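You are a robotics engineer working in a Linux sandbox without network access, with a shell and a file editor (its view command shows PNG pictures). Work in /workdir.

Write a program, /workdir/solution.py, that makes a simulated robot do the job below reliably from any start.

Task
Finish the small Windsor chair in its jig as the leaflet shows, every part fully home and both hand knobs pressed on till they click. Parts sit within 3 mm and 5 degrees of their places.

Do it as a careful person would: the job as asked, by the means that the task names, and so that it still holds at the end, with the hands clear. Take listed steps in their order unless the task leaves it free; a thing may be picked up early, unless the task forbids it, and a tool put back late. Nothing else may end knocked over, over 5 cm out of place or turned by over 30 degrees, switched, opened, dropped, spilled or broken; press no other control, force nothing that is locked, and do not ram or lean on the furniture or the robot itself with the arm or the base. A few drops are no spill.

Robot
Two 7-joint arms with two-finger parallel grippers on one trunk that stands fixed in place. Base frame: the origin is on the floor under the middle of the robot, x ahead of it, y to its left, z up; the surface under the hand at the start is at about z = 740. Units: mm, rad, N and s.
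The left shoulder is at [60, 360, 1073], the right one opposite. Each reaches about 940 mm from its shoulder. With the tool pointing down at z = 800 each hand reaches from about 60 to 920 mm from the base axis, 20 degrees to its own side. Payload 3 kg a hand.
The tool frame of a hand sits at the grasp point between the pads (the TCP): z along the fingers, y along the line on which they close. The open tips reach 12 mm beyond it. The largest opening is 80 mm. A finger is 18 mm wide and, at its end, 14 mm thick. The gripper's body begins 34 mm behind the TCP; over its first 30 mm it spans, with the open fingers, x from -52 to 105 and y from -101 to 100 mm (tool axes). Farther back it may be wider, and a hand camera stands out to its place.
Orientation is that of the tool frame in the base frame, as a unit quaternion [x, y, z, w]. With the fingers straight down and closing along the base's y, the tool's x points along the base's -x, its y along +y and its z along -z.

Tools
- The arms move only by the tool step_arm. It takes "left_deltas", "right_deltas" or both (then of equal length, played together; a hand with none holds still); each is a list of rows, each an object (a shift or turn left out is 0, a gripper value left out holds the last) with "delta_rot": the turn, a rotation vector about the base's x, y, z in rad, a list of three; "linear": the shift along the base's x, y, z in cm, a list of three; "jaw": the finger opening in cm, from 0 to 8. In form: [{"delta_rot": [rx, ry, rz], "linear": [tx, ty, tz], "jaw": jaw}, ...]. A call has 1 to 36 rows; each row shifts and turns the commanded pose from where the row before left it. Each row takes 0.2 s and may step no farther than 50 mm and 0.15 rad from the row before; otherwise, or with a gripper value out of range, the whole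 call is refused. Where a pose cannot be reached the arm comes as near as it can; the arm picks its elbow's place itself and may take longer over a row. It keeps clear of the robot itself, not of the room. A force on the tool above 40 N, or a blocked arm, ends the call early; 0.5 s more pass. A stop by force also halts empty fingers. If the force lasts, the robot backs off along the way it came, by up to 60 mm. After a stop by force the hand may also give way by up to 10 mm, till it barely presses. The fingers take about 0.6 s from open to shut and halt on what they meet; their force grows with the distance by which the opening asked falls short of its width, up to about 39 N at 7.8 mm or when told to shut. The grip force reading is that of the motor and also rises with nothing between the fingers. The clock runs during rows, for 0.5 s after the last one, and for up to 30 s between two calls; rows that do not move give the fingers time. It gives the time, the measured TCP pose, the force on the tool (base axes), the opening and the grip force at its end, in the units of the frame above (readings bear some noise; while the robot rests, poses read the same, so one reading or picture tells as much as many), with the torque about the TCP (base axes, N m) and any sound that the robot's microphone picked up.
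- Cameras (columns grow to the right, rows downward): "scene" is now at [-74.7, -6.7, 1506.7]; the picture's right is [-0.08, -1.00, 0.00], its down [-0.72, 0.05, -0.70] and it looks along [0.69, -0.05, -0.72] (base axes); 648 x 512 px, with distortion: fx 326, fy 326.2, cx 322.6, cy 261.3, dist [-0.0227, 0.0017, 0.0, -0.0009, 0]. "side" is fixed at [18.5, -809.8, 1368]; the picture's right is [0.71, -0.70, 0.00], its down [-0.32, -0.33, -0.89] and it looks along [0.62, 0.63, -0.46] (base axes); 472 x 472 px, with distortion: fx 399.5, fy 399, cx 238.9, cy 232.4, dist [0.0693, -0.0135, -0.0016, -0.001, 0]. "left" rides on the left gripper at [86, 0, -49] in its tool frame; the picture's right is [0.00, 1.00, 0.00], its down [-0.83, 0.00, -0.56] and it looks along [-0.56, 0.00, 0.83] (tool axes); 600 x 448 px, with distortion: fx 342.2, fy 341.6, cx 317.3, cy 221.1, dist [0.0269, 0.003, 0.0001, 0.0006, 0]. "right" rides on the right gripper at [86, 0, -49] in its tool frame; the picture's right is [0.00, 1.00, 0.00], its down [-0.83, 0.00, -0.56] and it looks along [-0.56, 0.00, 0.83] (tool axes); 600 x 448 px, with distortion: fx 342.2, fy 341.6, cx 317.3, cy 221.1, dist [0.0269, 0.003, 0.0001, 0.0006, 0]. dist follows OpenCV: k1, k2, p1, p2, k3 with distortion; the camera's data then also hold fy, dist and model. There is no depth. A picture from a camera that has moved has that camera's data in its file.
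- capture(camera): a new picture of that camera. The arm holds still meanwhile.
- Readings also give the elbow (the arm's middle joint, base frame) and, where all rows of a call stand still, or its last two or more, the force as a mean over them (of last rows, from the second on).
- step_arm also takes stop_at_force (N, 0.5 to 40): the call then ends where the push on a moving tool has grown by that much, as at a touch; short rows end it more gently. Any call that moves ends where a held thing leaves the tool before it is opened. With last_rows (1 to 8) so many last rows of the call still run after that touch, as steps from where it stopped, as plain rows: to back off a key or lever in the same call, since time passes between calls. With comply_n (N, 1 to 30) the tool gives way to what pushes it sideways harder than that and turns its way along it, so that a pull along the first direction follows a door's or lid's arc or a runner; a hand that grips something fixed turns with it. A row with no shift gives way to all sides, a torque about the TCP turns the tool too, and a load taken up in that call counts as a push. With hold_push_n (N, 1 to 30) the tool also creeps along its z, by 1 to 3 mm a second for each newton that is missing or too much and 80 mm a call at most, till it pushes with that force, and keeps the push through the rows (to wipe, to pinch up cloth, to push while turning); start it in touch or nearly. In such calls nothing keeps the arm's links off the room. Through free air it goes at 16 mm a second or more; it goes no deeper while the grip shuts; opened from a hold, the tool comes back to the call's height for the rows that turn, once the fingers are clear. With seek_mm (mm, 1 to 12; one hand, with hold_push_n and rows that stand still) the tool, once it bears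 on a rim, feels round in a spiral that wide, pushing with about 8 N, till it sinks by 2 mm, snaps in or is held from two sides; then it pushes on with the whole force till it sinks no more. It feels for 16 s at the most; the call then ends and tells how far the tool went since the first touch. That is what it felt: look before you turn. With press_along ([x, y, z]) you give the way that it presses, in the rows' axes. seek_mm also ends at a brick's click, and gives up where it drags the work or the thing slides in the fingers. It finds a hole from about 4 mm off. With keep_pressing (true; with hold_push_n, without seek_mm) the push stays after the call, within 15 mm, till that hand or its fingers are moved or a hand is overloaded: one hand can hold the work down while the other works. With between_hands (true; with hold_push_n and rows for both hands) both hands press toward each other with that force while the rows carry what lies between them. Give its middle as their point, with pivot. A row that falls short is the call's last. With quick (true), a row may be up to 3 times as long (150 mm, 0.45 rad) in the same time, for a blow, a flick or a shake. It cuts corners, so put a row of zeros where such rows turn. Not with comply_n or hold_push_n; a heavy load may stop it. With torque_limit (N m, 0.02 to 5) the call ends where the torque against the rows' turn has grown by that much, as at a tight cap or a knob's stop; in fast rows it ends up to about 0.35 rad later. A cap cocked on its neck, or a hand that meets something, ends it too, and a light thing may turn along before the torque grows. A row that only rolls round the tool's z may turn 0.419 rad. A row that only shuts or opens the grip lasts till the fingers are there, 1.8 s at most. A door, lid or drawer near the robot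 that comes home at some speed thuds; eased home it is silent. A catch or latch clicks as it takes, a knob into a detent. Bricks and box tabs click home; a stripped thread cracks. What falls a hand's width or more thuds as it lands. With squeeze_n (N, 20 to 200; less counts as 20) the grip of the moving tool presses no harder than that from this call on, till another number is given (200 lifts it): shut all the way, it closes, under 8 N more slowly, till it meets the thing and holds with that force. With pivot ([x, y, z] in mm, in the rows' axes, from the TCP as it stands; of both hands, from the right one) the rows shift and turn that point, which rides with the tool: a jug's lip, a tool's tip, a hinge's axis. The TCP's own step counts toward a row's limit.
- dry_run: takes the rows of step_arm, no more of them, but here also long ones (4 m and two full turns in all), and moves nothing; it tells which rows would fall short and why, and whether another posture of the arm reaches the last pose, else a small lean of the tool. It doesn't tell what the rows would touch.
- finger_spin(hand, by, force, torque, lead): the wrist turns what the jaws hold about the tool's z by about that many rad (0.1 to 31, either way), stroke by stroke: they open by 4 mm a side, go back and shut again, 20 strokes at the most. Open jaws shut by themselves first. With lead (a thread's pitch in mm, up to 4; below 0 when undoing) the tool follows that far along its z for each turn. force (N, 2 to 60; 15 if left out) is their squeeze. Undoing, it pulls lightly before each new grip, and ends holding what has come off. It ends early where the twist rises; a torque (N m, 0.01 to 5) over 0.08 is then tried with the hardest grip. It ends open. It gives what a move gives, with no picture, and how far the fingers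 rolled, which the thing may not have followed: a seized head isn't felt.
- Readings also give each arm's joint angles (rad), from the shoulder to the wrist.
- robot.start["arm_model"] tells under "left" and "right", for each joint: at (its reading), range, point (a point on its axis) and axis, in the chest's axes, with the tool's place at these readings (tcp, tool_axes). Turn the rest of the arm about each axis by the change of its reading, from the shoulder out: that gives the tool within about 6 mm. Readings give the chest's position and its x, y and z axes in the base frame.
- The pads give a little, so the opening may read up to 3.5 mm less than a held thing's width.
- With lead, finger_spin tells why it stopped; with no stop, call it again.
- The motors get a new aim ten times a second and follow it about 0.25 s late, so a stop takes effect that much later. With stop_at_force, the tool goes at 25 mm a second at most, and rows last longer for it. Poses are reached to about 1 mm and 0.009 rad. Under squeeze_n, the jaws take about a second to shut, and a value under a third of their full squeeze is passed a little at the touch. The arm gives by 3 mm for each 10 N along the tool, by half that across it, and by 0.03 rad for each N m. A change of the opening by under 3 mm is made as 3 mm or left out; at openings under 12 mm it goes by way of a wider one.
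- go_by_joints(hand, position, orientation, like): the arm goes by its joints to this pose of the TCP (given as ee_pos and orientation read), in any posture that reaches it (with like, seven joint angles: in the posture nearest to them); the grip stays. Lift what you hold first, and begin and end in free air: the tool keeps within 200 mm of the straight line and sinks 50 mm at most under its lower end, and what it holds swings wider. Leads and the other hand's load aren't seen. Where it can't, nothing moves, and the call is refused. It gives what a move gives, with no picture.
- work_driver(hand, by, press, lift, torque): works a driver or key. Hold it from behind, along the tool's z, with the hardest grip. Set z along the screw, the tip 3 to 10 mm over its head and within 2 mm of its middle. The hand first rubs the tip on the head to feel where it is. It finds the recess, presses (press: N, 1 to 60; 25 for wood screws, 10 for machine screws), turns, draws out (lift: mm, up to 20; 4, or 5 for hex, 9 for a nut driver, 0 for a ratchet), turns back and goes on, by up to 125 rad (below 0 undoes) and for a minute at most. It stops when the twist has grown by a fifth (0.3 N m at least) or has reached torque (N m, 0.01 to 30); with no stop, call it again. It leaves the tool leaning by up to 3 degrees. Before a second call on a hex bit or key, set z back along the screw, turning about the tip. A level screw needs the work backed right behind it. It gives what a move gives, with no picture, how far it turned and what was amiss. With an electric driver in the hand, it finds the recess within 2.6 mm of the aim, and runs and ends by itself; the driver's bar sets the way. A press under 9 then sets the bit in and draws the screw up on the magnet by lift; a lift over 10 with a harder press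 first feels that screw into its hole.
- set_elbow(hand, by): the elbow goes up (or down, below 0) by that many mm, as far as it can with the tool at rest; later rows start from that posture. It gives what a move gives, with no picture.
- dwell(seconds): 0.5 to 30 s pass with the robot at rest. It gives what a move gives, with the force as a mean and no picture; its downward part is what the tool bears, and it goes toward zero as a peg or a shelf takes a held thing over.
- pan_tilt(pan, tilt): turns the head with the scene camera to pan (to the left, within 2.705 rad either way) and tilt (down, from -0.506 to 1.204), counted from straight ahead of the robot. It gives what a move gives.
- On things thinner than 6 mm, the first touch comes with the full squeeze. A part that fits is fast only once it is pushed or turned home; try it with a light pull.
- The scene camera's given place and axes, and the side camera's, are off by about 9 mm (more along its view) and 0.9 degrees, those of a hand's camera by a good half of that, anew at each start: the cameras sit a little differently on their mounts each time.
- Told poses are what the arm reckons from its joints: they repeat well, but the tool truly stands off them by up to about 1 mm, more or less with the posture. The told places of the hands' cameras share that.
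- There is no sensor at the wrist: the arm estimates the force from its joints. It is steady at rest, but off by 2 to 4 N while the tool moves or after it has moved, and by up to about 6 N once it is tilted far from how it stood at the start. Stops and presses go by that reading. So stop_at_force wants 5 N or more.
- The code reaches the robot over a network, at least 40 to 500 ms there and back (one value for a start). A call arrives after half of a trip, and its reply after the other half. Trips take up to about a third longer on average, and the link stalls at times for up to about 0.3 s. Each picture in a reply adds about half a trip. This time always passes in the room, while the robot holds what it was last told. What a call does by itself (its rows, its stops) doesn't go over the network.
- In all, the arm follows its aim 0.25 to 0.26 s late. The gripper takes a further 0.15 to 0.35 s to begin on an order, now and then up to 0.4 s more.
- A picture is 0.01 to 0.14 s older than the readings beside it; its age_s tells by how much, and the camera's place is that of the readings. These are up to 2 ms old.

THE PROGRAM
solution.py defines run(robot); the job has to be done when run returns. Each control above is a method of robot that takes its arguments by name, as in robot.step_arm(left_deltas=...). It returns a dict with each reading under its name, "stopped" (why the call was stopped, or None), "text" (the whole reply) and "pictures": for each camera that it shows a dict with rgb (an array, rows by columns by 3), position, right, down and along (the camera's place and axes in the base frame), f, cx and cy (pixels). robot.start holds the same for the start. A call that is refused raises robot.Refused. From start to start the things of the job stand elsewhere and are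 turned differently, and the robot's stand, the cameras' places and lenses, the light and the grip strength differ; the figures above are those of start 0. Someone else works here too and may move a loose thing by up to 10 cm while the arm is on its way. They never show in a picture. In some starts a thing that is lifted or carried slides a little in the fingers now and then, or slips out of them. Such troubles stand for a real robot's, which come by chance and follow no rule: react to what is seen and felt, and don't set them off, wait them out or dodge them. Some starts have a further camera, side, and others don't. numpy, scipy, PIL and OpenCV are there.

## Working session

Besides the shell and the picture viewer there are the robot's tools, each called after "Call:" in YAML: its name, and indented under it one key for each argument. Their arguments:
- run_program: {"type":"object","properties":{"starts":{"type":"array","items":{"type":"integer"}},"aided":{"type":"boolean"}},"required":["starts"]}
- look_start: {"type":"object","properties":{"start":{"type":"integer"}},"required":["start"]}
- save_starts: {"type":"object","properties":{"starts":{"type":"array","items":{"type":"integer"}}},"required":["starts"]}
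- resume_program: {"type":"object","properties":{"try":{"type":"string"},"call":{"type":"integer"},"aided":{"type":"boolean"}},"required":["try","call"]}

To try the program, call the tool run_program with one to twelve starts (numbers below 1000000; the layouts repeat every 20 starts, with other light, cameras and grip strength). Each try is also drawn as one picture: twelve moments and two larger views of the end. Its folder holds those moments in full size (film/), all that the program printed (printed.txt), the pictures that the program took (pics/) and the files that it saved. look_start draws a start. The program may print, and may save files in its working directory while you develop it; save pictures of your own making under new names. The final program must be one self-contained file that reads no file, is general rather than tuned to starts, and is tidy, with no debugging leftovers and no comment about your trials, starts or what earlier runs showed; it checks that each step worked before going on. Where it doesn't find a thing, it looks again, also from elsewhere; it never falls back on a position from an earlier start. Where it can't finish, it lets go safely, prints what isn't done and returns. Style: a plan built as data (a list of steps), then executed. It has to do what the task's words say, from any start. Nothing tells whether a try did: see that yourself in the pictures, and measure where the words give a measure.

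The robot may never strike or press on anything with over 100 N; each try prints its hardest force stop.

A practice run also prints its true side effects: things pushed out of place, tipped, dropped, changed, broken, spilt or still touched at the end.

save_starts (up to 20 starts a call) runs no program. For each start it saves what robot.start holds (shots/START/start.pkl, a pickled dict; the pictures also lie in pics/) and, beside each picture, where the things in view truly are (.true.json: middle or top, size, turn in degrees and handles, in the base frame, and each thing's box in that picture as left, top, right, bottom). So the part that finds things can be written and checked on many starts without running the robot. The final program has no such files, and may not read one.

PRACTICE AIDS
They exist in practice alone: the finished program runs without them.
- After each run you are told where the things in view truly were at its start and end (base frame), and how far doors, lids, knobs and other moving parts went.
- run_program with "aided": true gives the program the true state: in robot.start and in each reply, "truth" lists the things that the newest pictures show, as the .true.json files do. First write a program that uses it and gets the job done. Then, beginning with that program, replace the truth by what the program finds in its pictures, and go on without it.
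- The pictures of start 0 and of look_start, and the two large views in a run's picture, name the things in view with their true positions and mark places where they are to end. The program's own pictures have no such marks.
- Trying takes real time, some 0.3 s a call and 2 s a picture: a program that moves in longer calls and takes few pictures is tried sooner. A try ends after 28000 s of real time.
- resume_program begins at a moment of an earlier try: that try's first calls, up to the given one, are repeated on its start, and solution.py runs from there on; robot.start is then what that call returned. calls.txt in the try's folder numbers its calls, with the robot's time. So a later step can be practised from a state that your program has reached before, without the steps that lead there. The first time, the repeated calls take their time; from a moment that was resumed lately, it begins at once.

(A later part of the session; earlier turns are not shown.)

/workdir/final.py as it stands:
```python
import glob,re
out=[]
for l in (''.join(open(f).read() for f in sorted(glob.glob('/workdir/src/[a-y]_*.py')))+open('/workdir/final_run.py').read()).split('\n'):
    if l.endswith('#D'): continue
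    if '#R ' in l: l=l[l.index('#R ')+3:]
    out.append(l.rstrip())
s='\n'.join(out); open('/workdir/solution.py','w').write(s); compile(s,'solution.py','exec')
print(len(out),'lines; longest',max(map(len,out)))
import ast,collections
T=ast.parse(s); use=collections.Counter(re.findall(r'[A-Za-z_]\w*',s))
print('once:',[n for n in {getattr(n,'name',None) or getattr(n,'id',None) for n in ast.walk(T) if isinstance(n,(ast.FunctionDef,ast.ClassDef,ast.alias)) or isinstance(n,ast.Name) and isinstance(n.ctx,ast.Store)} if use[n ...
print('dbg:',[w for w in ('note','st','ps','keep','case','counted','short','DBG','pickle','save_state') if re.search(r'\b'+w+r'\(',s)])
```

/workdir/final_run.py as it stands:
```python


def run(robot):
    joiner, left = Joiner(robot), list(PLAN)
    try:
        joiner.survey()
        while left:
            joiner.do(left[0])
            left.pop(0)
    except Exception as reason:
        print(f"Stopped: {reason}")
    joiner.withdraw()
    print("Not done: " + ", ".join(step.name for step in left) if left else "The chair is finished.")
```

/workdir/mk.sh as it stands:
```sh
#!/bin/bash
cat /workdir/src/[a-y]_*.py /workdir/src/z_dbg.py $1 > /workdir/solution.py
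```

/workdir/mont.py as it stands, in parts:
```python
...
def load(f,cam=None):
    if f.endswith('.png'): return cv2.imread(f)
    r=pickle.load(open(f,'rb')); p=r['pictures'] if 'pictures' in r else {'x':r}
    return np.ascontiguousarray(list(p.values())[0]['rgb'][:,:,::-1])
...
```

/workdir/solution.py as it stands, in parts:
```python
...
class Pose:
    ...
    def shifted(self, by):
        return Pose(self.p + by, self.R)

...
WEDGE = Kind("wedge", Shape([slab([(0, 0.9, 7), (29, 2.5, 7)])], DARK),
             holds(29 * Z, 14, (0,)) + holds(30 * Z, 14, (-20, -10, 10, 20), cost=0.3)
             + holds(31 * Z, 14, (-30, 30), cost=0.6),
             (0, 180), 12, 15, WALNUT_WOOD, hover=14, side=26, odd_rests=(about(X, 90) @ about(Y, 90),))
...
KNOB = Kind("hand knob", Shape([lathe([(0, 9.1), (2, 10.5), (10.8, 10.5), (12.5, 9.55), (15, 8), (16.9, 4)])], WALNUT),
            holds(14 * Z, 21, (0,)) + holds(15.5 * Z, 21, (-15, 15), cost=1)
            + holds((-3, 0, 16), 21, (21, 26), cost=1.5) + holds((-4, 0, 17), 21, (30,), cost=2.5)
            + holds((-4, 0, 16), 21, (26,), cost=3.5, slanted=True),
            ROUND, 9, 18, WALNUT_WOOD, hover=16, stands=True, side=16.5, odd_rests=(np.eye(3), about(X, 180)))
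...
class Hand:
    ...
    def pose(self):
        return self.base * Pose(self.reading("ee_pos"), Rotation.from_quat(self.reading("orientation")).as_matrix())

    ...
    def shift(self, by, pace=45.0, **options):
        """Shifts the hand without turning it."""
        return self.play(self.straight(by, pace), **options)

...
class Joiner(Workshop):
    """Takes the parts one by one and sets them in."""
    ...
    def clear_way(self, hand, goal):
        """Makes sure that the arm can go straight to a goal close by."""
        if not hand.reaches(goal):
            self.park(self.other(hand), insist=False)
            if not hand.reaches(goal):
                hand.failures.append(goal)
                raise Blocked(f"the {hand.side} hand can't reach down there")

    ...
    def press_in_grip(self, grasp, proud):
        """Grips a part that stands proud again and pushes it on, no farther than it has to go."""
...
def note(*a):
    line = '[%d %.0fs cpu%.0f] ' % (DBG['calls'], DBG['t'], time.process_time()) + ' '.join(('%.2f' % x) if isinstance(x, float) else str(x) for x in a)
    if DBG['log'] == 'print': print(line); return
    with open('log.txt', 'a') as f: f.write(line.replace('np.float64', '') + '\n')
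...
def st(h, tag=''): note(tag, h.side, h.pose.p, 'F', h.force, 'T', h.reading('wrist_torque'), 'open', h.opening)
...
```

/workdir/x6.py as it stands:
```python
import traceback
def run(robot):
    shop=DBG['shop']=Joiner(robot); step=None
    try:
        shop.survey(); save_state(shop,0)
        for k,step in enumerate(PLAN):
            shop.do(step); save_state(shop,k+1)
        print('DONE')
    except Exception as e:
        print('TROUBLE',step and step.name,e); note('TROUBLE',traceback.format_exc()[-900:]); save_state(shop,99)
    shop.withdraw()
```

```bash
cd /workdir; cat > x9.py <<'E'
_press_in=Joiner.press_in
def lazy(self,hand,goal,feel):
    kind=hand.load.thing.kind
    if kind is KNOB: return _press_in(self,hand,goal,feel)
    way=(hand.pose*hand.load.pose).p[2]-goal.p[2]-(5 if kind is WEDGE else 7)
    self.clear_way(hand, hand.pose.shifted(-way * Z))
    hand.shift(-way*Z,way/25,stop_at_force=8); note('LAZY',(hand.pose*hand.load.pose).p[2]-goal.p[2])
    return True
Joiner.press_in=lazy
E
cat x6.py >> x9.py; ./mk.sh x9.py; python -c "import ast;ast.parse(open('solution.py').read())"
```

```text
(no output)
```

Call:
run_program:
  starts: [317,322,325]

```text
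start 317: the program ran to its end; ended at 849 s after 651 calls; force stops 0; side effects: none; picture: runs/044_start317/film.png
truly, at the start (base frame, mm): long spindle middle [786.0, 404.0, 835.0], turned -89.0 degrees; long spindle middle [787.0, 359.0, 835.0], turned -89.0 degrees; long spindle middle [788.0, 314.0, 835.0], turned -89.0 degrees; long spindle middle [790.0, 269.0, 835.0], turned -89.0 degrees; long spindle middle [791.0, 224.0, 835.0], turned -89.0 degrees; short spindle middle [732.0, 380.0, 789.0], turned -89.0 degrees; short spindle middle [733.0, 335.0, 789.0], turned -89.0 degrees; short spindle middle [734.0, 290.0, 789.0], turned -89.0 degrees; short spindle middle [735.0, 245.0, 789.0], turned -89.0 degrees; arm post middle [677.0, 356.0, 793.0], turned -89.0 degrees; arm post middle [680.0, 266.0, 793.0], turned -89.0 degrees; bent arm rail middle [790.0, -284.0, 752.0], turned 40.0 degrees; curved crest rail middle [509.0, -249.0, 755.0], turned -91.0 degrees; walnut leg wedge middle [609.0, 350.0, 759.0], turned -109.0 degrees; walnut leg wedge middle [596.0, 312.0, 759.0], turned -109.0 degrees; walnut leg wedge middle [583.0, 274.0, 759.0], turned -109.0 degrees
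truly, at the end (base frame, mm): long spindle middle [745.0, 57.0, 946.0], turned -114.0 degrees; long spindle middle [761.0, 30.0, 946.0], turned -149.0 degrees; long spindle middle [766.0, 0.0, 946.0], turned -177.0 degrees; long spindle middle [761.0, -30.0, 946.0], turned -180.0 degrees; long spindle middle [746.0, -56.0, 946.0], turned -129.0 degrees; short spindle middle [718.0, -78.0, 900.0], turned 30.0 degrees; short spindle middle [684.0, 88.0, 900.0], turned -120.0 degrees; short spindle middle [684.0, -88.0, 900.0], turned -3.0 degrees; short spindle middle [718.0, 79.0, 900.0], turned 149.0 degrees; arm post middle [642.0, 88.0, 905.0], turned -110.0 degrees; arm post middle [642.0, -88.0, 905.0], turned -99.0 degrees; bent arm rail middle [699.0, 0.0, 937.0], turned -90.0 degrees; curved crest rail middle [748.0, 0.0, 1035.0], turned -90.0 degrees; walnut leg wedge middle [620.0, 52.0, 878.0], turned -90.0 degrees; walnut leg wedge middle [620.0, -52.0, 878.0], turned -89.0 degrees; walnut leg wedge middle [704.0, 36.0, 877.0], turned -90.0 degrees
hand knob 1 of 2: the hand knob isn't where it was
DONE

start 322: the program ran to its end; ended at 834 s after 639 calls; force stops 0; side effects: none; picture: runs/044_start322/film.png
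truly, at the start (base frame, mm): long spindle middle [618.0, 315.0, 835.0], turned -78.0 degrees; long spindle middle [627.0, 271.0, 835.0], turned -78.0 degrees; long spindle middle [636.0, 227.0, 835.0], turned -78.0 degrees; long spindle middle [645.0, 183.0, 835.0], turned -78.0 degrees; long spindle middle [654.0, 139.0, 835.0], turned -78.0 degrees; short spindle middle [569.0, 282.0, 789.0], turned -78.0 degrees; short spindle middle [578.0, 238.0, 789.0], turned -78.0 degrees; short spindle middle [587.0, 194.0, 789.0], turned -78.0 degrees; short spindle middle [596.0, 150.0, 789.0], turned -78.0 degrees; arm post middle [519.0, 249.0, 793.0], turned -78.0 degrees; arm post middle [538.0, 161.0, 793.0], turned -78.0 degrees; bent arm rail middle [645.0, -367.0, 758.0], turned -88.0 degrees; curved crest rail middle [462.0, -278.0, 755.0], turned 37.0 degrees; walnut leg wedge middle [424.0, 174.0, 759.0], turned -103.0 degrees; walnut leg wedge middle [416.0, 135.0, 759.0], turned -103.0 degrees; walnut leg wedge middle [407.0, 96.0, 759.0], turned -103.0 degrees
truly, at the end (base frame, mm): long spindle middle [646.0, -107.0, 946.0], turned -99.0 degrees; long spindle middle [661.0, -80.0, 946.0], turned -136.0 degrees; long spindle middle [666.0, -50.0, 946.0], turned -114.0 degrees; long spindle middle [661.0, -20.0, 946.0], turned -96.0 degrees; long spindle middle [646.0, 7.0, 946.0], turned -87.0 degrees; short spindle middle [618.0, -128.0, 900.0], turned 35.0 degrees; short spindle middle [618.0, 28.0, 900.0], turned 0.0 degrees; short spindle middle [584.0, -138.0, 900.0], turned -14.0 degrees; arm post middle [542.0, -138.0, 904.0], turned -99.0 degrees; arm post middle [542.0, 38.0, 904.0], turned -50.0 degrees; bent arm rail middle [599.0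, -50.0, 937.0], turned -90.0 degrees; curved crest rail middle [648.0, -50.0, 1035.0], turned -90.0 degrees; walnut leg wedge middle [520.0, 2.0, 878.0], turned -89.0 degrees; walnut leg wedge middle [520.0, -102.0, 878.0], turned -90.0 degrees; walnut leg wedge middle [604.0, -14.0, 877.0], turned -90.0 degrees; walnut leg wedge middle [604.0, -86.0, 878.0], turned -89.0 degrees
DONE

start 325: the program ran to its end; ended at 1072 s after 714 calls; force stops 0; side effects: none; picture: runs/044_start325/film.png
truly, at the start (base frame, mm): long spindle middle [638.0, 184.0, 835.0], turned -112.0 degrees; long spindle middle [621.0, 142.0, 835.0], turned -112.0 degrees; long spindle middle [605.0, 101.0, 835.0], turned -112.0 degrees; long spindle middle [588.0, 59.0, 835.0], turned -112.0 degrees; long spindle middle [571.0, 17.0, 835.0], turned -112.0 degrees; short spindle middle [579.0, 184.0, 789.0], turned -112.0 degrees; short spindle middle [562.0, 142.0, 789.0], turned -112.0 degrees; short spindle middle [545.0, 100.0, 789.0], turned -112.0 degrees; short spindle middle [528.0, 59.0, 789.0], turned -112.0 degrees; arm post middle [519.0, 183.0, 793.0], turned -112.0 degrees; arm post middle [486.0, 100.0, 793.0], turned -112.0 degrees; bent arm rail middle [547.0, -472.0, 754.0], turned -90.0 degrees; curved crest rail middle [386.0, -453.0, 755.0], turned -114.0 degrees; walnut leg wedge middle [336.0, 229.0, 759.0], turned -80.0 degrees; walnut leg wedge middle [343.0, 190.0, 759.0], turned -80.0 degrees; walnut leg wedge middle [350.0, 150.0, 759.0], turned -80.0 degrees
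truly, at the end (base frame, mm): long spindle middle [545.0, -93.0, 946.0], turned -135.0 degrees; long spindle middle [560.0, -120.0, 946.0], turned -158.0 degrees; long spindle middle [566.0, -150.0, 946.0], turned 178.0 degrees; long spindle middle [561.0, -180.0, 946.0], turned 156.0 degrees; long spindle middle [545.0, -206.0, 946.0], turned -169.0 degrees; short spindle middle [518.0, -228.0, 900.0], turned 26.0 degrees; short spindle middle [518.0, -72.0, 900.0], turned -6.0 degrees; short spindle middle [484.0, -62.0, 900.0], turned -120.0 degrees; short spindle middle [484.0, -238.0, 900.0], turned -43.0 degrees; arm post middle [442.0, -62.0, 904.0], turned -127.0 degrees; arm post middle [442.0, -238.0, 904.0], turned -93.0 degrees; bent arm rail middle [499.0, -150.0, 937.0], turned -90.0 degrees; curved crest rail middle [547.0, -149.0, 1035.0], turned -90.0 degrees; walnut leg wedge middle [420.0, -98.0, 878.0], turned -90.0 degrees; walnut leg wedge middle [420.0, -202.0, 878.0], turned -90.0 degrees; walnut leg wedge middle [504.0, -114.0, 877.0], turned -90.0 degrees
arm rail: the arm rail slipped out of the fingers
DONE
```

```bash
cd /workdir; grep -hE "LAZY|pressed in|\] set " runs/044_start317/log.txt | cut -c1-140 | head -70; grep -c "pressed in" runs/044_*/log.txt; grep -h "pressed in" -A4 runs/044_*/log.txt | grep -v anchor | cut -c1-150 | head -60
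```

```text
[114 130s cpu22] LAZY 4.41
[118 132s cpu23] set 0.94 [ 42. -36. -12.] yaw -0.0 lean [ 0.  -0.1] off [-0.04 -0.02  0.01] [0.94, 0.95, 0.9]
[141 162s cpu24] LAZY 4.50
[145 164s cpu24] set 0.87 [ 41.9  35.4 -12. ] yaw 0.0 lean [ 0. -0.] off [-0.05 -0.57  0.03] [0.87, 0.9, 0.84]
[168 193s cpu26] LAZY 4.77
[172 195s cpu26] set 0.93 [-42.1 -52.2 -12. ] yaw 0.0 lean [-0.  0.] off [-0.06 -0.23 -0.02] [0.9, 0.96, 0.96]
[195 225s cpu28] LAZY 5.23
[199 227s cpu28] set 0.89 [-42.   51.4 -11.8] yaw -0.0 lean [0.  0.1] off [-0.01 -0.56  0.23] [0.92, 0.9, 0.81]
[227 268s cpu33] LAZY 7.24
[231 270s cpu34] set 0.78 [ 83.4 -55.9 -18.4] yaw -30.0 lean [-0.1 -0.1] off [-0.03  0.67 -0.42] [0.96, 0.54]
[253 305s cpu38] LAZY 7.68
[257 307s cpu38] set 0.95 [ 98.7 -30.1 -18.8] yaw -80.0 lean [-0.2 -0.2] off [-0.01  0.02 -0.79] [0.93, 0.94, 0.97]
[279 341s cpu42] LAZY 7.59
[283 343s cpu42] set 0.92 [104.2  -0.3 -18.7] yaw -69.9 lean [-0.1 -0. ] off [ 0.21 -0.33 -0.72] [0.9, 0.89, 0.96]
[305 376s cpu45] LAZY 7.34
[309 378s cpu45] set 0.87 [ 98.6  29.7 -18.6] yaw -39.9 lean [-0.1 -0.1] off [-0.07 -0.35 -0.58] [0.95, 0.71, 0.93]
[329 408s cpu48] LAZY 7.44
[333 410s cpu48] set 0.94 [ 83.3  56.1 -18.9] yaw -19.9 lean [ 0.1 -0.1] off [-0.15 -0.42 -0.9 ] [0.97, 0.93, 0.93]
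[356 450s cpu53] LAZY 7.51
[360 452s cpu54] set 0.73 [ 56.2 -78.  -17.4] yaw 30.0 lean [-0.  -0.3] off [0.26 0.42 0.6 ] [0.89, 0.5, 0.51]
[383 495s cpu60] LAZY 7.33
[387 498s cpu60] set 0.85 [ 55.8  77.8 -17.5] yaw -50.0 lean [ 0.  -0.1] off [-0.17 -0.6   0.52] [0.84, 0.83, 0.91]
[409 533s cpu64] LAZY 7.55
[413 535s cpu64] set 0.68 [ 22.2 -87.4 -18.3] yaw -20.0 lean [-0.1 -0.2] off [ 0.05  0.41 -0.33] [0.89, 0.51, 0.51]
[432 564s cpu67] LAZY 16.03
[436 567s cpu67] set 0.85 [ 21.8  87.4 -17.7] yaw -20.0 lean [-0. -0.] off [-0.31 -0.44  0.34] [0.9, 0.66, 0.97]
[457 599s cpu70] LAZY 8.05
[461 601s cpu70] set 0.86 [-20.  -87.4 -18. ] yaw -40.0 lean [ 0.  -0.2] off [-0.03  0.6   0.01] [0.92, 0.84, 0.77]
[481 632s cpu72] LAZY 7.02
[485 635s cpu73] set 0.91 [-20.1  87.4 -18.3] yaw -20.0 lean [0.3 0. ] off [-0.09 -0.62 -0.25] [0.9, 0.86, 0.96]
[515 684s cpu79] LAZY 6.53
[519 686s cpu79] set 0.64 [-0.1 -1.3 56. ] yaw -0.2 lean [ 0.2 -0.6] off [-0.08 -1.27 -0.02] [0.7, 0.64, 0.57]
[577 750s cpu83] set 0.83 [-19.5 -88.2  68.1] yaw -10.0 lean [-0.  0.] off [ 0.52 -0.16  0.11] [0.85, 0.87, 0.73]
[615 800s cpu89] set 0.77 [-20.2  88.2  68.4] yaw 10.0 lean [ 0. -0.] off [-0.17  0.15  0.44] [0.84, 0.89, 0.28]
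[640 835s cpu93] LAZY 7.44
[644 838s cpu93] set 0.80 [ -0.    0.3 144.8] yaw 0.2 lean [ 0.  -0.1] off [-0.01  0.25 -0.16] [0.87, 0.73, 0.73]
runs/044_start317/log.txt:0
runs/044_start322/log.txt:0
runs/044_start325/log.txt:0
```

```bash
cd /workdir; cat > x9.py <<'E'
_see_home=Joiner.see_home
def doubting(self,grasp):
    if grasp.thing.kind is not KNOB:
        self.press_in_grip(grasp,4.0); st(grasp.hand,'after')
    _see_home(self,grasp)
Joiner.see_home=doubting
E
cat x6.py >> x9.py; ./mk.sh x9.py; python -c "import ast;ast.parse(open('solution.py').read())"
```

```text
(no output)
```

Call:
run_program:
  starts: [321,323,326]

```text
start 321: the program ran to its end; ended at 1820 s after 1012 calls; force stops 0; side effects: none; picture: runs/045_start321/film.png
truly, at the start (base frame, mm): long spindle middle [665.0, 350.0, 835.0], turned -89.0 degrees; long spindle middle [666.0, 305.0, 835.0], turned -89.0 degrees; long spindle middle [666.0, 260.0, 835.0], turned -89.0 degrees; long spindle middle [667.0, 215.0, 835.0], turned -89.0 degrees; long spindle middle [667.0, 170.0, 835.0], turned -89.0 degrees; short spindle middle [610.0, 327.0, 789.0], turned -89.0 degrees; short spindle middle [611.0, 282.0, 789.0], turned -89.0 degrees; short spindle middle [612.0, 237.0, 789.0], turned -89.0 degrees; short spindle middle [612.0, 192.0, 789.0], turned -89.0 degrees; arm post middle [556.0, 304.0, 793.0], turned -89.0 degrees; arm post middle [557.0, 214.0, 793.0], turned -89.0 degrees; bent arm rail middle [585.0, -377.0, 752.0], turned 79.0 degrees; curved crest rail middle [390.0, -434.0, 755.0], turned 19.0 degrees; walnut leg wedge middle [419.0, 330.0, 759.0], turned -118.0 degrees; walnut leg wedge middle [401.0, 295.0, 759.0], turned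 -118.0 degrees; walnut leg wedge middle [382.0, 260.0, 759.0], turned -118.0 degrees
truly, at the end (base frame, mm): long spindle middle [597.0, 6.0, 946.0], turned 66.0 degrees; long spindle middle [612.0, -21.0, 946.0], turned -157.0 degrees; long spindle middle [617.0, -51.0, 946.0], turned -180.0 degrees; long spindle middle [612.0, -81.0, 946.0], turned 159.0 degrees; long spindle middle [597.0, -107.0, 946.0], turned -69.0 degrees; short spindle middle [569.0, -129.0, 900.0], turned 27.0 degrees; short spindle middle [569.0, 28.0, 900.0], turned -6.0 degrees; short spindle middle [535.0, -139.0, 900.0], turned 180.0 degrees; arm post middle [493.0, 37.0, 904.0], turned -127.0 degrees; arm post middle [493.0, -139.0, 904.0], turned -96.0 degrees; bent arm rail middle [550.0, -51.0, 937.0], turned -90.0 degrees; curved crest rail middle [600.0, -50.0, 1035.0], turned -90.0 degrees; walnut leg wedge middle [555.0, -87.0, 877.0], turned -90.0 degrees; walnut leg wedge middle [555.0, -15.0, 878.0], turned -90.0 degrees; walnut leg wedge middle [471.0, -102.0, 878.0], turned -90.0 degrees; walnut leg wedge middle [471.0, 1.0, 878.0], turned -90.0 degrees
long spindle 5 of 5: the long spindle slipped out of the fingers
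arm rail: the arm rail slipped out of the fingers
arm rail: the arm rail slipped out of the fingers
DONE

start 323: the program ran to its end; ended at 1252 s after 760 calls; force stops 0; side effects: none; picture: runs/045_start323/film.png
truly, at the start (base frame, mm): long spindle middle [631.0, 404.0, 835.0], turned -104.0 degrees; long spindle middle [621.0, 360.0, 835.0], turned -104.0 degrees; long spindle middle [610.0, 316.0, 835.0], turned -104.0 degrees; long spindle middle [600.0, 272.0, 835.0], turned -104.0 degrees; long spindle middle [589.0, 229.0, 835.0], turned -104.0 degrees; short spindle middle [573.0, 395.0, 789.0], turned -104.0 degrees; short spindle middle [562.0, 351.0, 789.0], turned -104.0 degrees; short spindle middle [551.0, 307.0, 789.0], turned -104.0 degrees; short spindle middle [541.0, 263.0, 789.0], turned -104.0 degrees; arm post middle [514.0, 386.0, 793.0], turned -104.0 degrees; arm post middle [493.0, 298.0, 793.0], turned -104.0 degrees; bent arm rail middle [580.0, -308.0, 749.0], turned 1.0 degrees; curved crest rail middle [388.0, -166.0, 755.0], turned -97.0 degrees; walnut leg wedge middle [355.0, 427.0, 759.0], turned -76.0 degrees; walnut leg wedge middle [365.0, 388.0, 759.0], turned -76.0 degrees; walnut leg wedge middle [374.0, 350.0, 759.0], turned -76.0 degrees
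truly, at the end (base frame, mm): long spindle middle [596.0, 106.0, 946.0], turned -132.0 degrees; long spindle middle [612.0, 80.0, 946.0], turned -157.0 degrees; long spindle middle [617.0, 50.0, 946.0], turned 180.0 degrees; long spindle middle [611.0, 20.0, 946.0], turned 157.0 degrees; long spindle middle [596.0, -7.0, 946.0], turned -151.0 degrees; short spindle middle [568.0, -29.0, 900.0], turned 32.0 degrees; short spindle middle [569.0, 128.0, 900.0], turned -29.0 degrees; short spindle middle [535.0, 138.0, 900.0], turned -120.0 degrees; short spindle middle [535.0, -38.0, 900.0], turned -32.0 degrees; arm post middle [493.0, 138.0, 904.0], turned -149.0 degrees; arm post middle [492.0, -38.0, 904.0], turned -154.0 degrees; bent arm rail middle [550.0, 50.0, 937.0], turned -90.0 degrees; curved crest rail middle [599.0, 50.0, 1035.0], turned -90.0 degrees; walnut leg wedge middle [470.0, 101.0, 878.0], turned -90.0 degrees; walnut leg wedge middle [470.0, -2.0, 878.0], turned -90.0 degrees; walnut leg wedge middle [555.0, 86.0, 878.0], turned -90.0 degrees
DONE

start 326: the program ran to its end; ended at 1410 s after 844 calls; force stops 0; side effects: none; picture: runs/045_start326/film.png
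truly, at the start (base frame, mm): long spindle middle [807.0, 186.0, 835.0], turned -115.0 degrees; long spindle middle [789.0, 145.0, 835.0], turned -115.0 degrees; long spindle middle [770.0, 104.0, 835.0], turned -115.0 degrees; long spindle middle [751.0, 63.0, 835.0], turned -115.0 degrees; long spindle middle [732.0, 23.0, 835.0], turned -115.0 degrees; short spindle middle [748.0, 189.0, 789.0], turned -115.0 degrees; short spindle middle [729.0, 148.0, 789.0], turned -115.0 degrees; short spindle middle [710.0, 107.0, 789.0], turned -115.0 degrees; short spindle middle [692.0, 66.0, 789.0], turned -115.0 degrees; arm post middle [689.0, 191.0, 793.0], turned -115.0 degrees; arm post middle [651.0, 110.0, 793.0], turned -115.0 degrees; bent arm rail middle [764.0, -442.0, 751.0], turned 7.0 degrees; curved crest rail middle [551.0, -445.0, 755.0], turned -79.0 degrees; walnut leg wedge middle [532.0, 200.0, 759.0], turned -100.0 degrees; walnut leg wedge middle [526.0, 160.0, 759.0], turned -100.0 degrees; walnut leg wedge middle [519.0, 121.0, 759.0], turned -100.0 degrees
truly, at the end (base frame, mm): long spindle middle [746.0, -94.0, 946.0], turned -126.0 degrees; long spindle middle [761.0, -120.0, 946.0], turned 177.0 degrees; long spindle middle [766.0, -150.0, 946.0], turned 151.0 degrees; long spindle middle [761.0, -180.0, 946.0], turned 129.0 degrees; long spindle middle [746.0, -207.0, 946.0], turned -139.0 degrees; short spindle middle [718.0, -72.0, 900.0], turned -55.0 degrees; short spindle middle [685.0, -62.0, 900.0], turned -120.0 degrees; short spindle middle [684.0, -238.0, 900.0], turned -141.0 degrees; short spindle middle [718.0, -229.0, 900.0], turned -3.0 degrees; arm post middle [642.0, -62.0, 904.0], turned -140.0 degrees; arm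 post middle [642.0, -238.0, 904.0], turned -142.0 degrees; bent arm rail middle [699.0, -150.0, 937.0], turned -90.0 degrees; curved crest rail middle [749.0, -151.0, 1035.0], turned -90.0 degrees; walnut leg wedge middle [704.0, -114.0, 877.0], turned -90.0 degrees; walnut leg wedge middle [620.0, -98.0, 878.0], turned -90.0 degrees; walnut leg wedge middle [620.0, -202.0, 878.0], turned -90.0 degrees
hand knob 2 of 2: the hand knob isn't where it was
DONE
```

```bash
cd /workdir; grep -hE "pressed in" runs/045_*/log.txt | cut -c1-140 | awk 'NR%2==0'; grep -hE "\] set " runs/045_*/log.txt | sed 's/.*off \[//; s/\].*//' | awk '{print $3}' | sort -n | sed -n '1p;$p'; grep -hE "RETRY|!" runs/045_start321/log.txt | cut -c1-170
```

```text
[150 213s cpu20] pressed in grip left [43.9  36.05 18.13] F [-1.   2.6 19.4] T [ 0.21  0.04 -0.29] open 13.30
[216 318s cpu24] pressed in grip left [-39.    51.72  17.61] F [-4.5   1.59 21.4 ] T [ 0.1  -0.08 -0.26] open 13.30
[288 446s cpu33] pressed in grip left [ 99.3  -30.16 144.02] F [-1.   -0.31 22.4 ] T [ 0.05 -0.01 -0.29] open 6.30
[350 557s cpu39] pressed in grip left [100.78  30.34 144.04] F [-1.   -1.51 20.1 ] T [ 0.25 -0.28 -0.34] open 6.30
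[547 977s cpu202] pressed in grip left [ 57.24 -78.95  42.6 ] F [-4.3   2.09 20.4 ] T [ 0.04  0.   -0.17] open 10.80
[629 1138s cpu210] pressed in grip left [ 23.94 -87.47  43.39] F [-1.6  0.1 13.9] T [ 0.08 -0.16 -0.15] open 10.80
[699 1270s cpu215] pressed in grip left [-17.96 -88.68  50.38] F [-0.5  1.1 19.8] T [ 0.2   0.05 -0.27] open 16.40
[852 1552s cpu273] pressed in grip right [ 1.05 89.5  71.19] F [ 0.9 -1.3 19. ] T [-0.01 -0.1  -0.08] open 21.00
[127 176s cpu21] pressed in grip right [ 44.21 -36.37  17.04] F [-3.6 -4.1 20.3] T [-0.11  0.07  0.04] open 13.30
[191 283s cpu25] pressed in grip left [-38.84 -52.21  17.59] F [-1.2   2.69 20.1 ] T [0.03 0.04 0.13] open 13.30
[258 393s cpu33] pressed in grip left [ 85.61 -57.21 143.16] F [-1.4   1.39 22.9 ] T [-0.24 -0.32 -0.07] open 6.50
[325 509s cpu40] pressed in grip left [106.01  -1.34 140.97] F [ 0.3  0.3 20.7] T [ 0.04  0.19 -0.03] open 6.10
[390 616s cpu46] pressed in grip left [ 84.11  56.09 139.19] F [-0.6   0.19 18.2 ] T [-0.02  0.05 -0.05] open 6.50
[463 760s cpu56] pressed in grip left [56.31 78.81 40.5 ] F [-2.    1.19 14.4 ] T [-0.1  -0.03 -0.08] open 10.60
[522 867s cpu61] pressed in grip left [23.88 86.7  40.21] F [-0.1  1.6 14.6] T [-0.1   0.03  0.08] open 11.00
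[583 975s cpu66] pressed in grip left [-18.42  86.35  50.32] F [-0.7   2.69 18.1 ] T [ 0.01 -0.05  0.1 ] open 16.30
[750 1239s cpu83] pressed in grip right [105.     0.72 166.53] F [ 0.11  3.19 23.1 ] T [-0.37  0.12 -0.08] open 19.00
[177 264s cpu25] pressed in grip right [43.15 36.44 19.58] F [-5.09 -1.91 23.4 ] T [-0.05 -0.04  0.08] open 13.00
[260 397s cpu32] pressed in grip left [-41.44  51.62  20.22] F [-4.39  2.5  24.  ] T [0.07 0.01 0.16] open 13.00
[341 545s cpu42] pressed in grip right [ 97.72 -29.87 144.96] F [-1.39 -0.21 24.4 ] T [-0.25  0.22  0.05] open 6.10
[420 685s cpu52] pressed in grip left [ 98.48  29.19 144.88] F [ 0.2 -4.  19.6] T [0.43 0.36 0.22] open 6.10
[489 814s cpu60] pressed in grip right [ 55.39 -77.64  48.37] F [-0.7 -1.8  4.6] T [-0.03  0.21  0.14] open 10.30
[564 958s cpu69] pressed in grip right [ 22.41 -87.31  49.57] F [ 1.61 -2.3   3.6 ] T [0.08 0.22 0.1 ] open 10.20
[633 1082s cpu74] pressed in grip right [-18.59 -88.19  52.28] F [-0.2 -1.2  5.1] T [-0.21  0.3   0.14] open 16.10
[713 1220s cpu82] pressed in grip right [37.87 86.82 73.99] F [ 0.01 -2.3  22.9 ] T [-0.3   0.38  0.1 ] open 20.80
-1.02
1.68
[144 199s cpu20]   ! left step_arm [42.   36.15 18.82] F [ 0.6 -0.2  0.5] open 13.30 ["stopped in row 26 (left hand): FORCE"]
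[210 304s cpu24]   ! left step_arm [-40.9   52.02  18.51] F [-0.  -1.1  2.4] open 13.30 ["stopped in row 26 (left hand): FORCE"]
[368 583s cpu39]   ! left step_arm [117.9  224.94 171.38] F [ 0.1 -1.1  0.9] open 0.00 ['stopped in row 10 (left hand): the held thing left the tool; the commanded pose i
[368 583s cpu39] RETRY long spindle 5 of 5 the long spindle slipped out of the fingers
[427 726s cpu104]   ! right step_arm [ -88.78  222.59 -120.03] F [1.1 0.7 1.4] open 5.90 ["stopped in row 14 (right hand): FORCE"]
[586 1051s cpu207]   ! left step_arm [58.58 77.34 62.94] F [-1.8 -0.7  0.5] open 10.50 ["stopped in row 20 (left hand): FORCE"]
[731 1327s cpu218]   ! left step_arm [-18.72  88.92  50.83] F [ 0.3 -1.   2. ] open 16.40 ["stopped in row 14 (left hand): FORCE"]
[756 1365s cpu220]   ! right step_arm [  94.21 -420.01  -79.15] F [ 0.1  0.2 -1.1] open 0.00 ['stopped in row 5 (right hand): the held thing left the tool; the commanded 
[756 1365s cpu220] RETRY arm rail the arm rail slipped out of the fingers
[796 1440s cpu245]   ! right step_arm [  94.91 -422.51  -85.85] F [-0.7 -2.3 -0.7] open 0.00 ['stopped in row 5 (right hand): the held thing left the tool; the commanded 
[796 1440s cpu245] RETRY arm rail the arm rail slipped out of the fingers
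[888 1610s cpu276]   ! left step_arm [-18.47 -88.69  80.18] F [-1.3  1.7 15.7] open 19.60 ['heard: snap']
[923 1658s cpu278]   ! left step_arm [-18.53  88.41  79.73] F [-2.5   0.99 17.9 ] open 20.30 ['heard: snap']
[955 1725s cpu290]   ! right step_arm [-121.41 -306.15 -117.08] F [-2.1 -1.1 -0.4] open 19.20 ["stopped in row 16 (right hand): FORCE"]
```

```bash
cd /workdir; grep -E "==|RETRY|anchor|pushed|lowered|poked|set |!" runs/041_start325/log.txt | cut -c1-150 | awk '/== arm post 2/{f=1} f' | head -120; ls runs/041_start325 | grep -v pkl
```

```text
[520 773s cpu77] == arm post 2 of 2 left cost 0.28 tilt 0 [ 0.  0. 68.] az -23 -40 
[536 795s cpu77]   anchor 0.76 [0.36 0.36 0.02] p535
[536 795s cpu77]   anchor 0.84 [ 0.3   0.01 -0.11] p536
[541 807s cpu79] lowered -0.79 [0.1 0.4 7.5]
[542 809s cpu79] pushed 15 {} -0.89 [ 0.3  2.  14.5] 16.30
[546 812s cpu79]   anchor 0.82 [0.68 0.28 0.23] p545
[546 812s cpu79]   anchor 0.85 [ 0.3   0.03 -0.06] p546
[546 812s cpu80] set 0.77 [-19.9  87.5 -18.7] yaw -40.0 lean [ 0.2 -0.1] off [ 0.1  -0.46 -0.68] [0.9, 0.63, 0.73]
[555 828s cpu82] == arm rail right cost 2.52 tilt 15 [ 0. 88. 11.] az 0 0 
[572 853s cpu83]   anchor 0.80 [0.1  0.26 0.04] p571
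[572 853s cpu83]   anchor 0.84 [ 0.37 -0.29  0.37] p572
[577 865s cpu85] lowered -0.18 [-0.4 -2.1  4.7]
[578 866s cpu85] pushed 15 {} -0.38 [-0.8 -2.2 13.2] 20.70
[582 870s cpu85]   anchor 0.65 [-0.33  0.47 -0.11] p581
[582 870s cpu85]   anchor 0.00 [0. 0. 0.] p582
[582 870s cpu85] set 0.78 [-0.1 -0.4 56.9] yaw -0.1 lean [ 0.2 -0. ] off [-0.09 -0.44  0.89] [0.54, 0.92, 0.82]
[591 884s cpu86] == hand knob 1 of 2 left cost 1.32 tilt 0 [ 0.  0. 14.] az -15 -20 
[608 907s cpu87]   anchor 0.65 [-0.29 -0.92  0.04] p607
[608 907s cpu87]   anchor 0.87 [-0.02 -0.07 -0.12] p608
[611 916s cpu88] lowered 1.27 [-0.2 -0.4  4.8]
[612 918s cpu88] pushed 18 {} -1.53 [-1.    0.89 18.2 ] 20.40
[616 921s cpu88]   anchor 0.66 [-0.24 -0.8   0.03] p615
[616 921s cpu88]   anchor 0.87 [-0.01 -0.08 -0.16] p616
[616 921s cpu88] set 0.96 [-19.2 -87.8  69.4] yaw -20.0 lean [0.1 0. ] off [0.79 0.23 1.42] [0.96, 0.96]
[622 931s cpu88]   ! left step_arm [-19.57 -89.78  96.73] F [-0.5  -0.51 16.9 ] open 0.00 ['heard: snap']
[622 931s cpu88] poked 18 [-19.4  -89.89  84.73] [-0.5  -0.51 16.9 ]
[626 933s cpu88]   anchor 0.67 [-0.3  -0.94  0.03] p625
[626 933s cpu88]   anchor 0.87 [-0.02 -0.08 -0.15] p626
[626 933s cpu88] set 0.86 [-19.3 -87.   68.2] yaw -20.0 lean [ 0.1 -0. ] off [0.74 0.99 0.2 ] [0.86, 0.95, 0.74]
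[633 944s cpu91] == hand knob 2 of 2 left cost 3.55 tilt 21 [-3.  0. 16.] az 13 -20 
[650 968s cpu92]   anchor 0.57 [ 0.02 -1.1   0.58] p649
[650 968s cpu92]   anchor 0.29 [ 0.17 -0.04 -0.36] p650
[655 979s cpu93]   ! left step_arm [-23.5   88.13  85.89] F [ 0.9 -0.8  1.9] open 20.00 ["stopped in row 26 (left hand): FORCE"]
[655 979s cpu93] lowered 1.28 [ 0.9 -0.8  1.9]
[656 981s cpu93]   ! left step_arm [-23.6   87.33  83.39] F [ 0.2  -0.21 17.  ] open 20.00 ['heard: snap']
[656 981s cpu93] pushed 18 {} -1.20 [ 0.2  -0.21 17.  ] 20.00
[660 984s cpu93]   anchor 0.59 [ 0.12 -0.84  0.6 ] p659
[660 984s cpu93]   anchor 0.42 [-0.42 -0.64 -0.54] p660
[660 984s cpu93] set 0.79 [-20.1  86.5  68.6] yaw -20.0 lean [0. 0.] off [-0.09 -1.52  0.57] [0.82, 0.7, 0.81]
[670 1001s cpu94] == crest rail right cost 1.98 tilt 30 [104.   0.  18.] az 66 90 
[686 1026s cpu96]   anchor 0.25 [-0.07  0.17  0.01] p685
[686 1026s cpu96]   anchor 0.00 [0. 0. 0.] p686
[689 1035s cpu98] lowered 0.52 [-0.5 -1.4  1. ]
[690 1037s cpu98] pushed 18 {} -0.93 [-0.6 -1.6 16.6] 18.90
[694 1041s cpu98]   anchor 0.89 [ 0.93 -2.33 -0.15] p693
[694 1041s cpu98]   anchor 0.00 [0. 0. 0.] p694
[694 1041s cpu98] set 0.87 [  0.6  -1.6 146. ] yaw 0.0 lean [ 0.3 -0.7] off [ 0.65 -1.61  0.97] [0.87, 0.87]
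calls.txt
film
film.png
log.txt
pics
printed.txt
solution.py
```

```bash
cd /workdir; python final.py; wc -l solution.py; awk 'length>120' solution.py | wc -l; grep -nE "#D|#R|note\(|DBG|pickle|open\(|truth" solution.py; python -m pyflakes solution.py 2>&1 | head; diff sol_037.py solution.py; cp solution.py sol_046.py; cp -r src src_046
```

```text
2194 lines; longest 120
once: ['__call__', '__mul__', 'run', 'numpy', '__post_init__']
dbg: []
2193 solution.py
0
python3.13: No module named pyflakes
1027a1028,1032
>     def shut(self):
>         """Shuts the fingers; a stop by force leaves them slack, so they are then shut once more."""
>         if self.grip(0)["stopped"]:
>             self.grip(0)
> 
1739c1744,1745
< FIRMEST = 28
---
> FIRMEST = 28    # the hardest push, in N
> GIVE = 0.35     # by how many mm the arm gives for each N
1867a1874
>         in_free_air = hand.force[2]
1869a1877,1878
>         if (leaning := hand.force[2] - in_free_air) > 4:
>             hand.shift(leaning * GIVE * Z)
1872c1881
<         hand.grip(0)
---
>         hand.shut()
1995c2004,2005
<         hand.shift(rise(thing.kind, pose, grasp.hold) * up, 20)
---
>         sunk = max(0, pose(grasp.hold.tool.p)[2] - hand.pose.p[2])
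>         hand.shift((sunk + rise(thing.kind, pose, grasp.hold)) * up, 20)
2014c2024
<         hand.grip(0)
---
>         hand.shut()
2024c2034
<         """Grips a part that stands proud again and pushes it on."""
---
>         """Grips a part that stands proud again and pushes it on, no farther than it has to go."""
2028,2030c2038,2039
<         hand.grip(0)
<         hand.load = Load(grasp.thing, grasp.hold.tool.inverse(), hand.opening)
<         hand.play([{}] * 24, hold_push_n=FIRMEST, **DOWN)
---
>         hand.shut()
>         hand.shift(-(proud + FIRMEST * GIVE) * Z, 1, stop_at_force=FIRMEST - 4)
2036c2045
<         for _ in range(4):
---
>         for allowed in (2, 3, 3.5, 3.5):
2044c2053
<             if hand.clicked if kind is KNOB else proud < 2:
---
>             if hand.clicked if kind is KNOB else proud < allowed:
2115c2124
<         taker.grip(0)
---
>         taker.shut()
```

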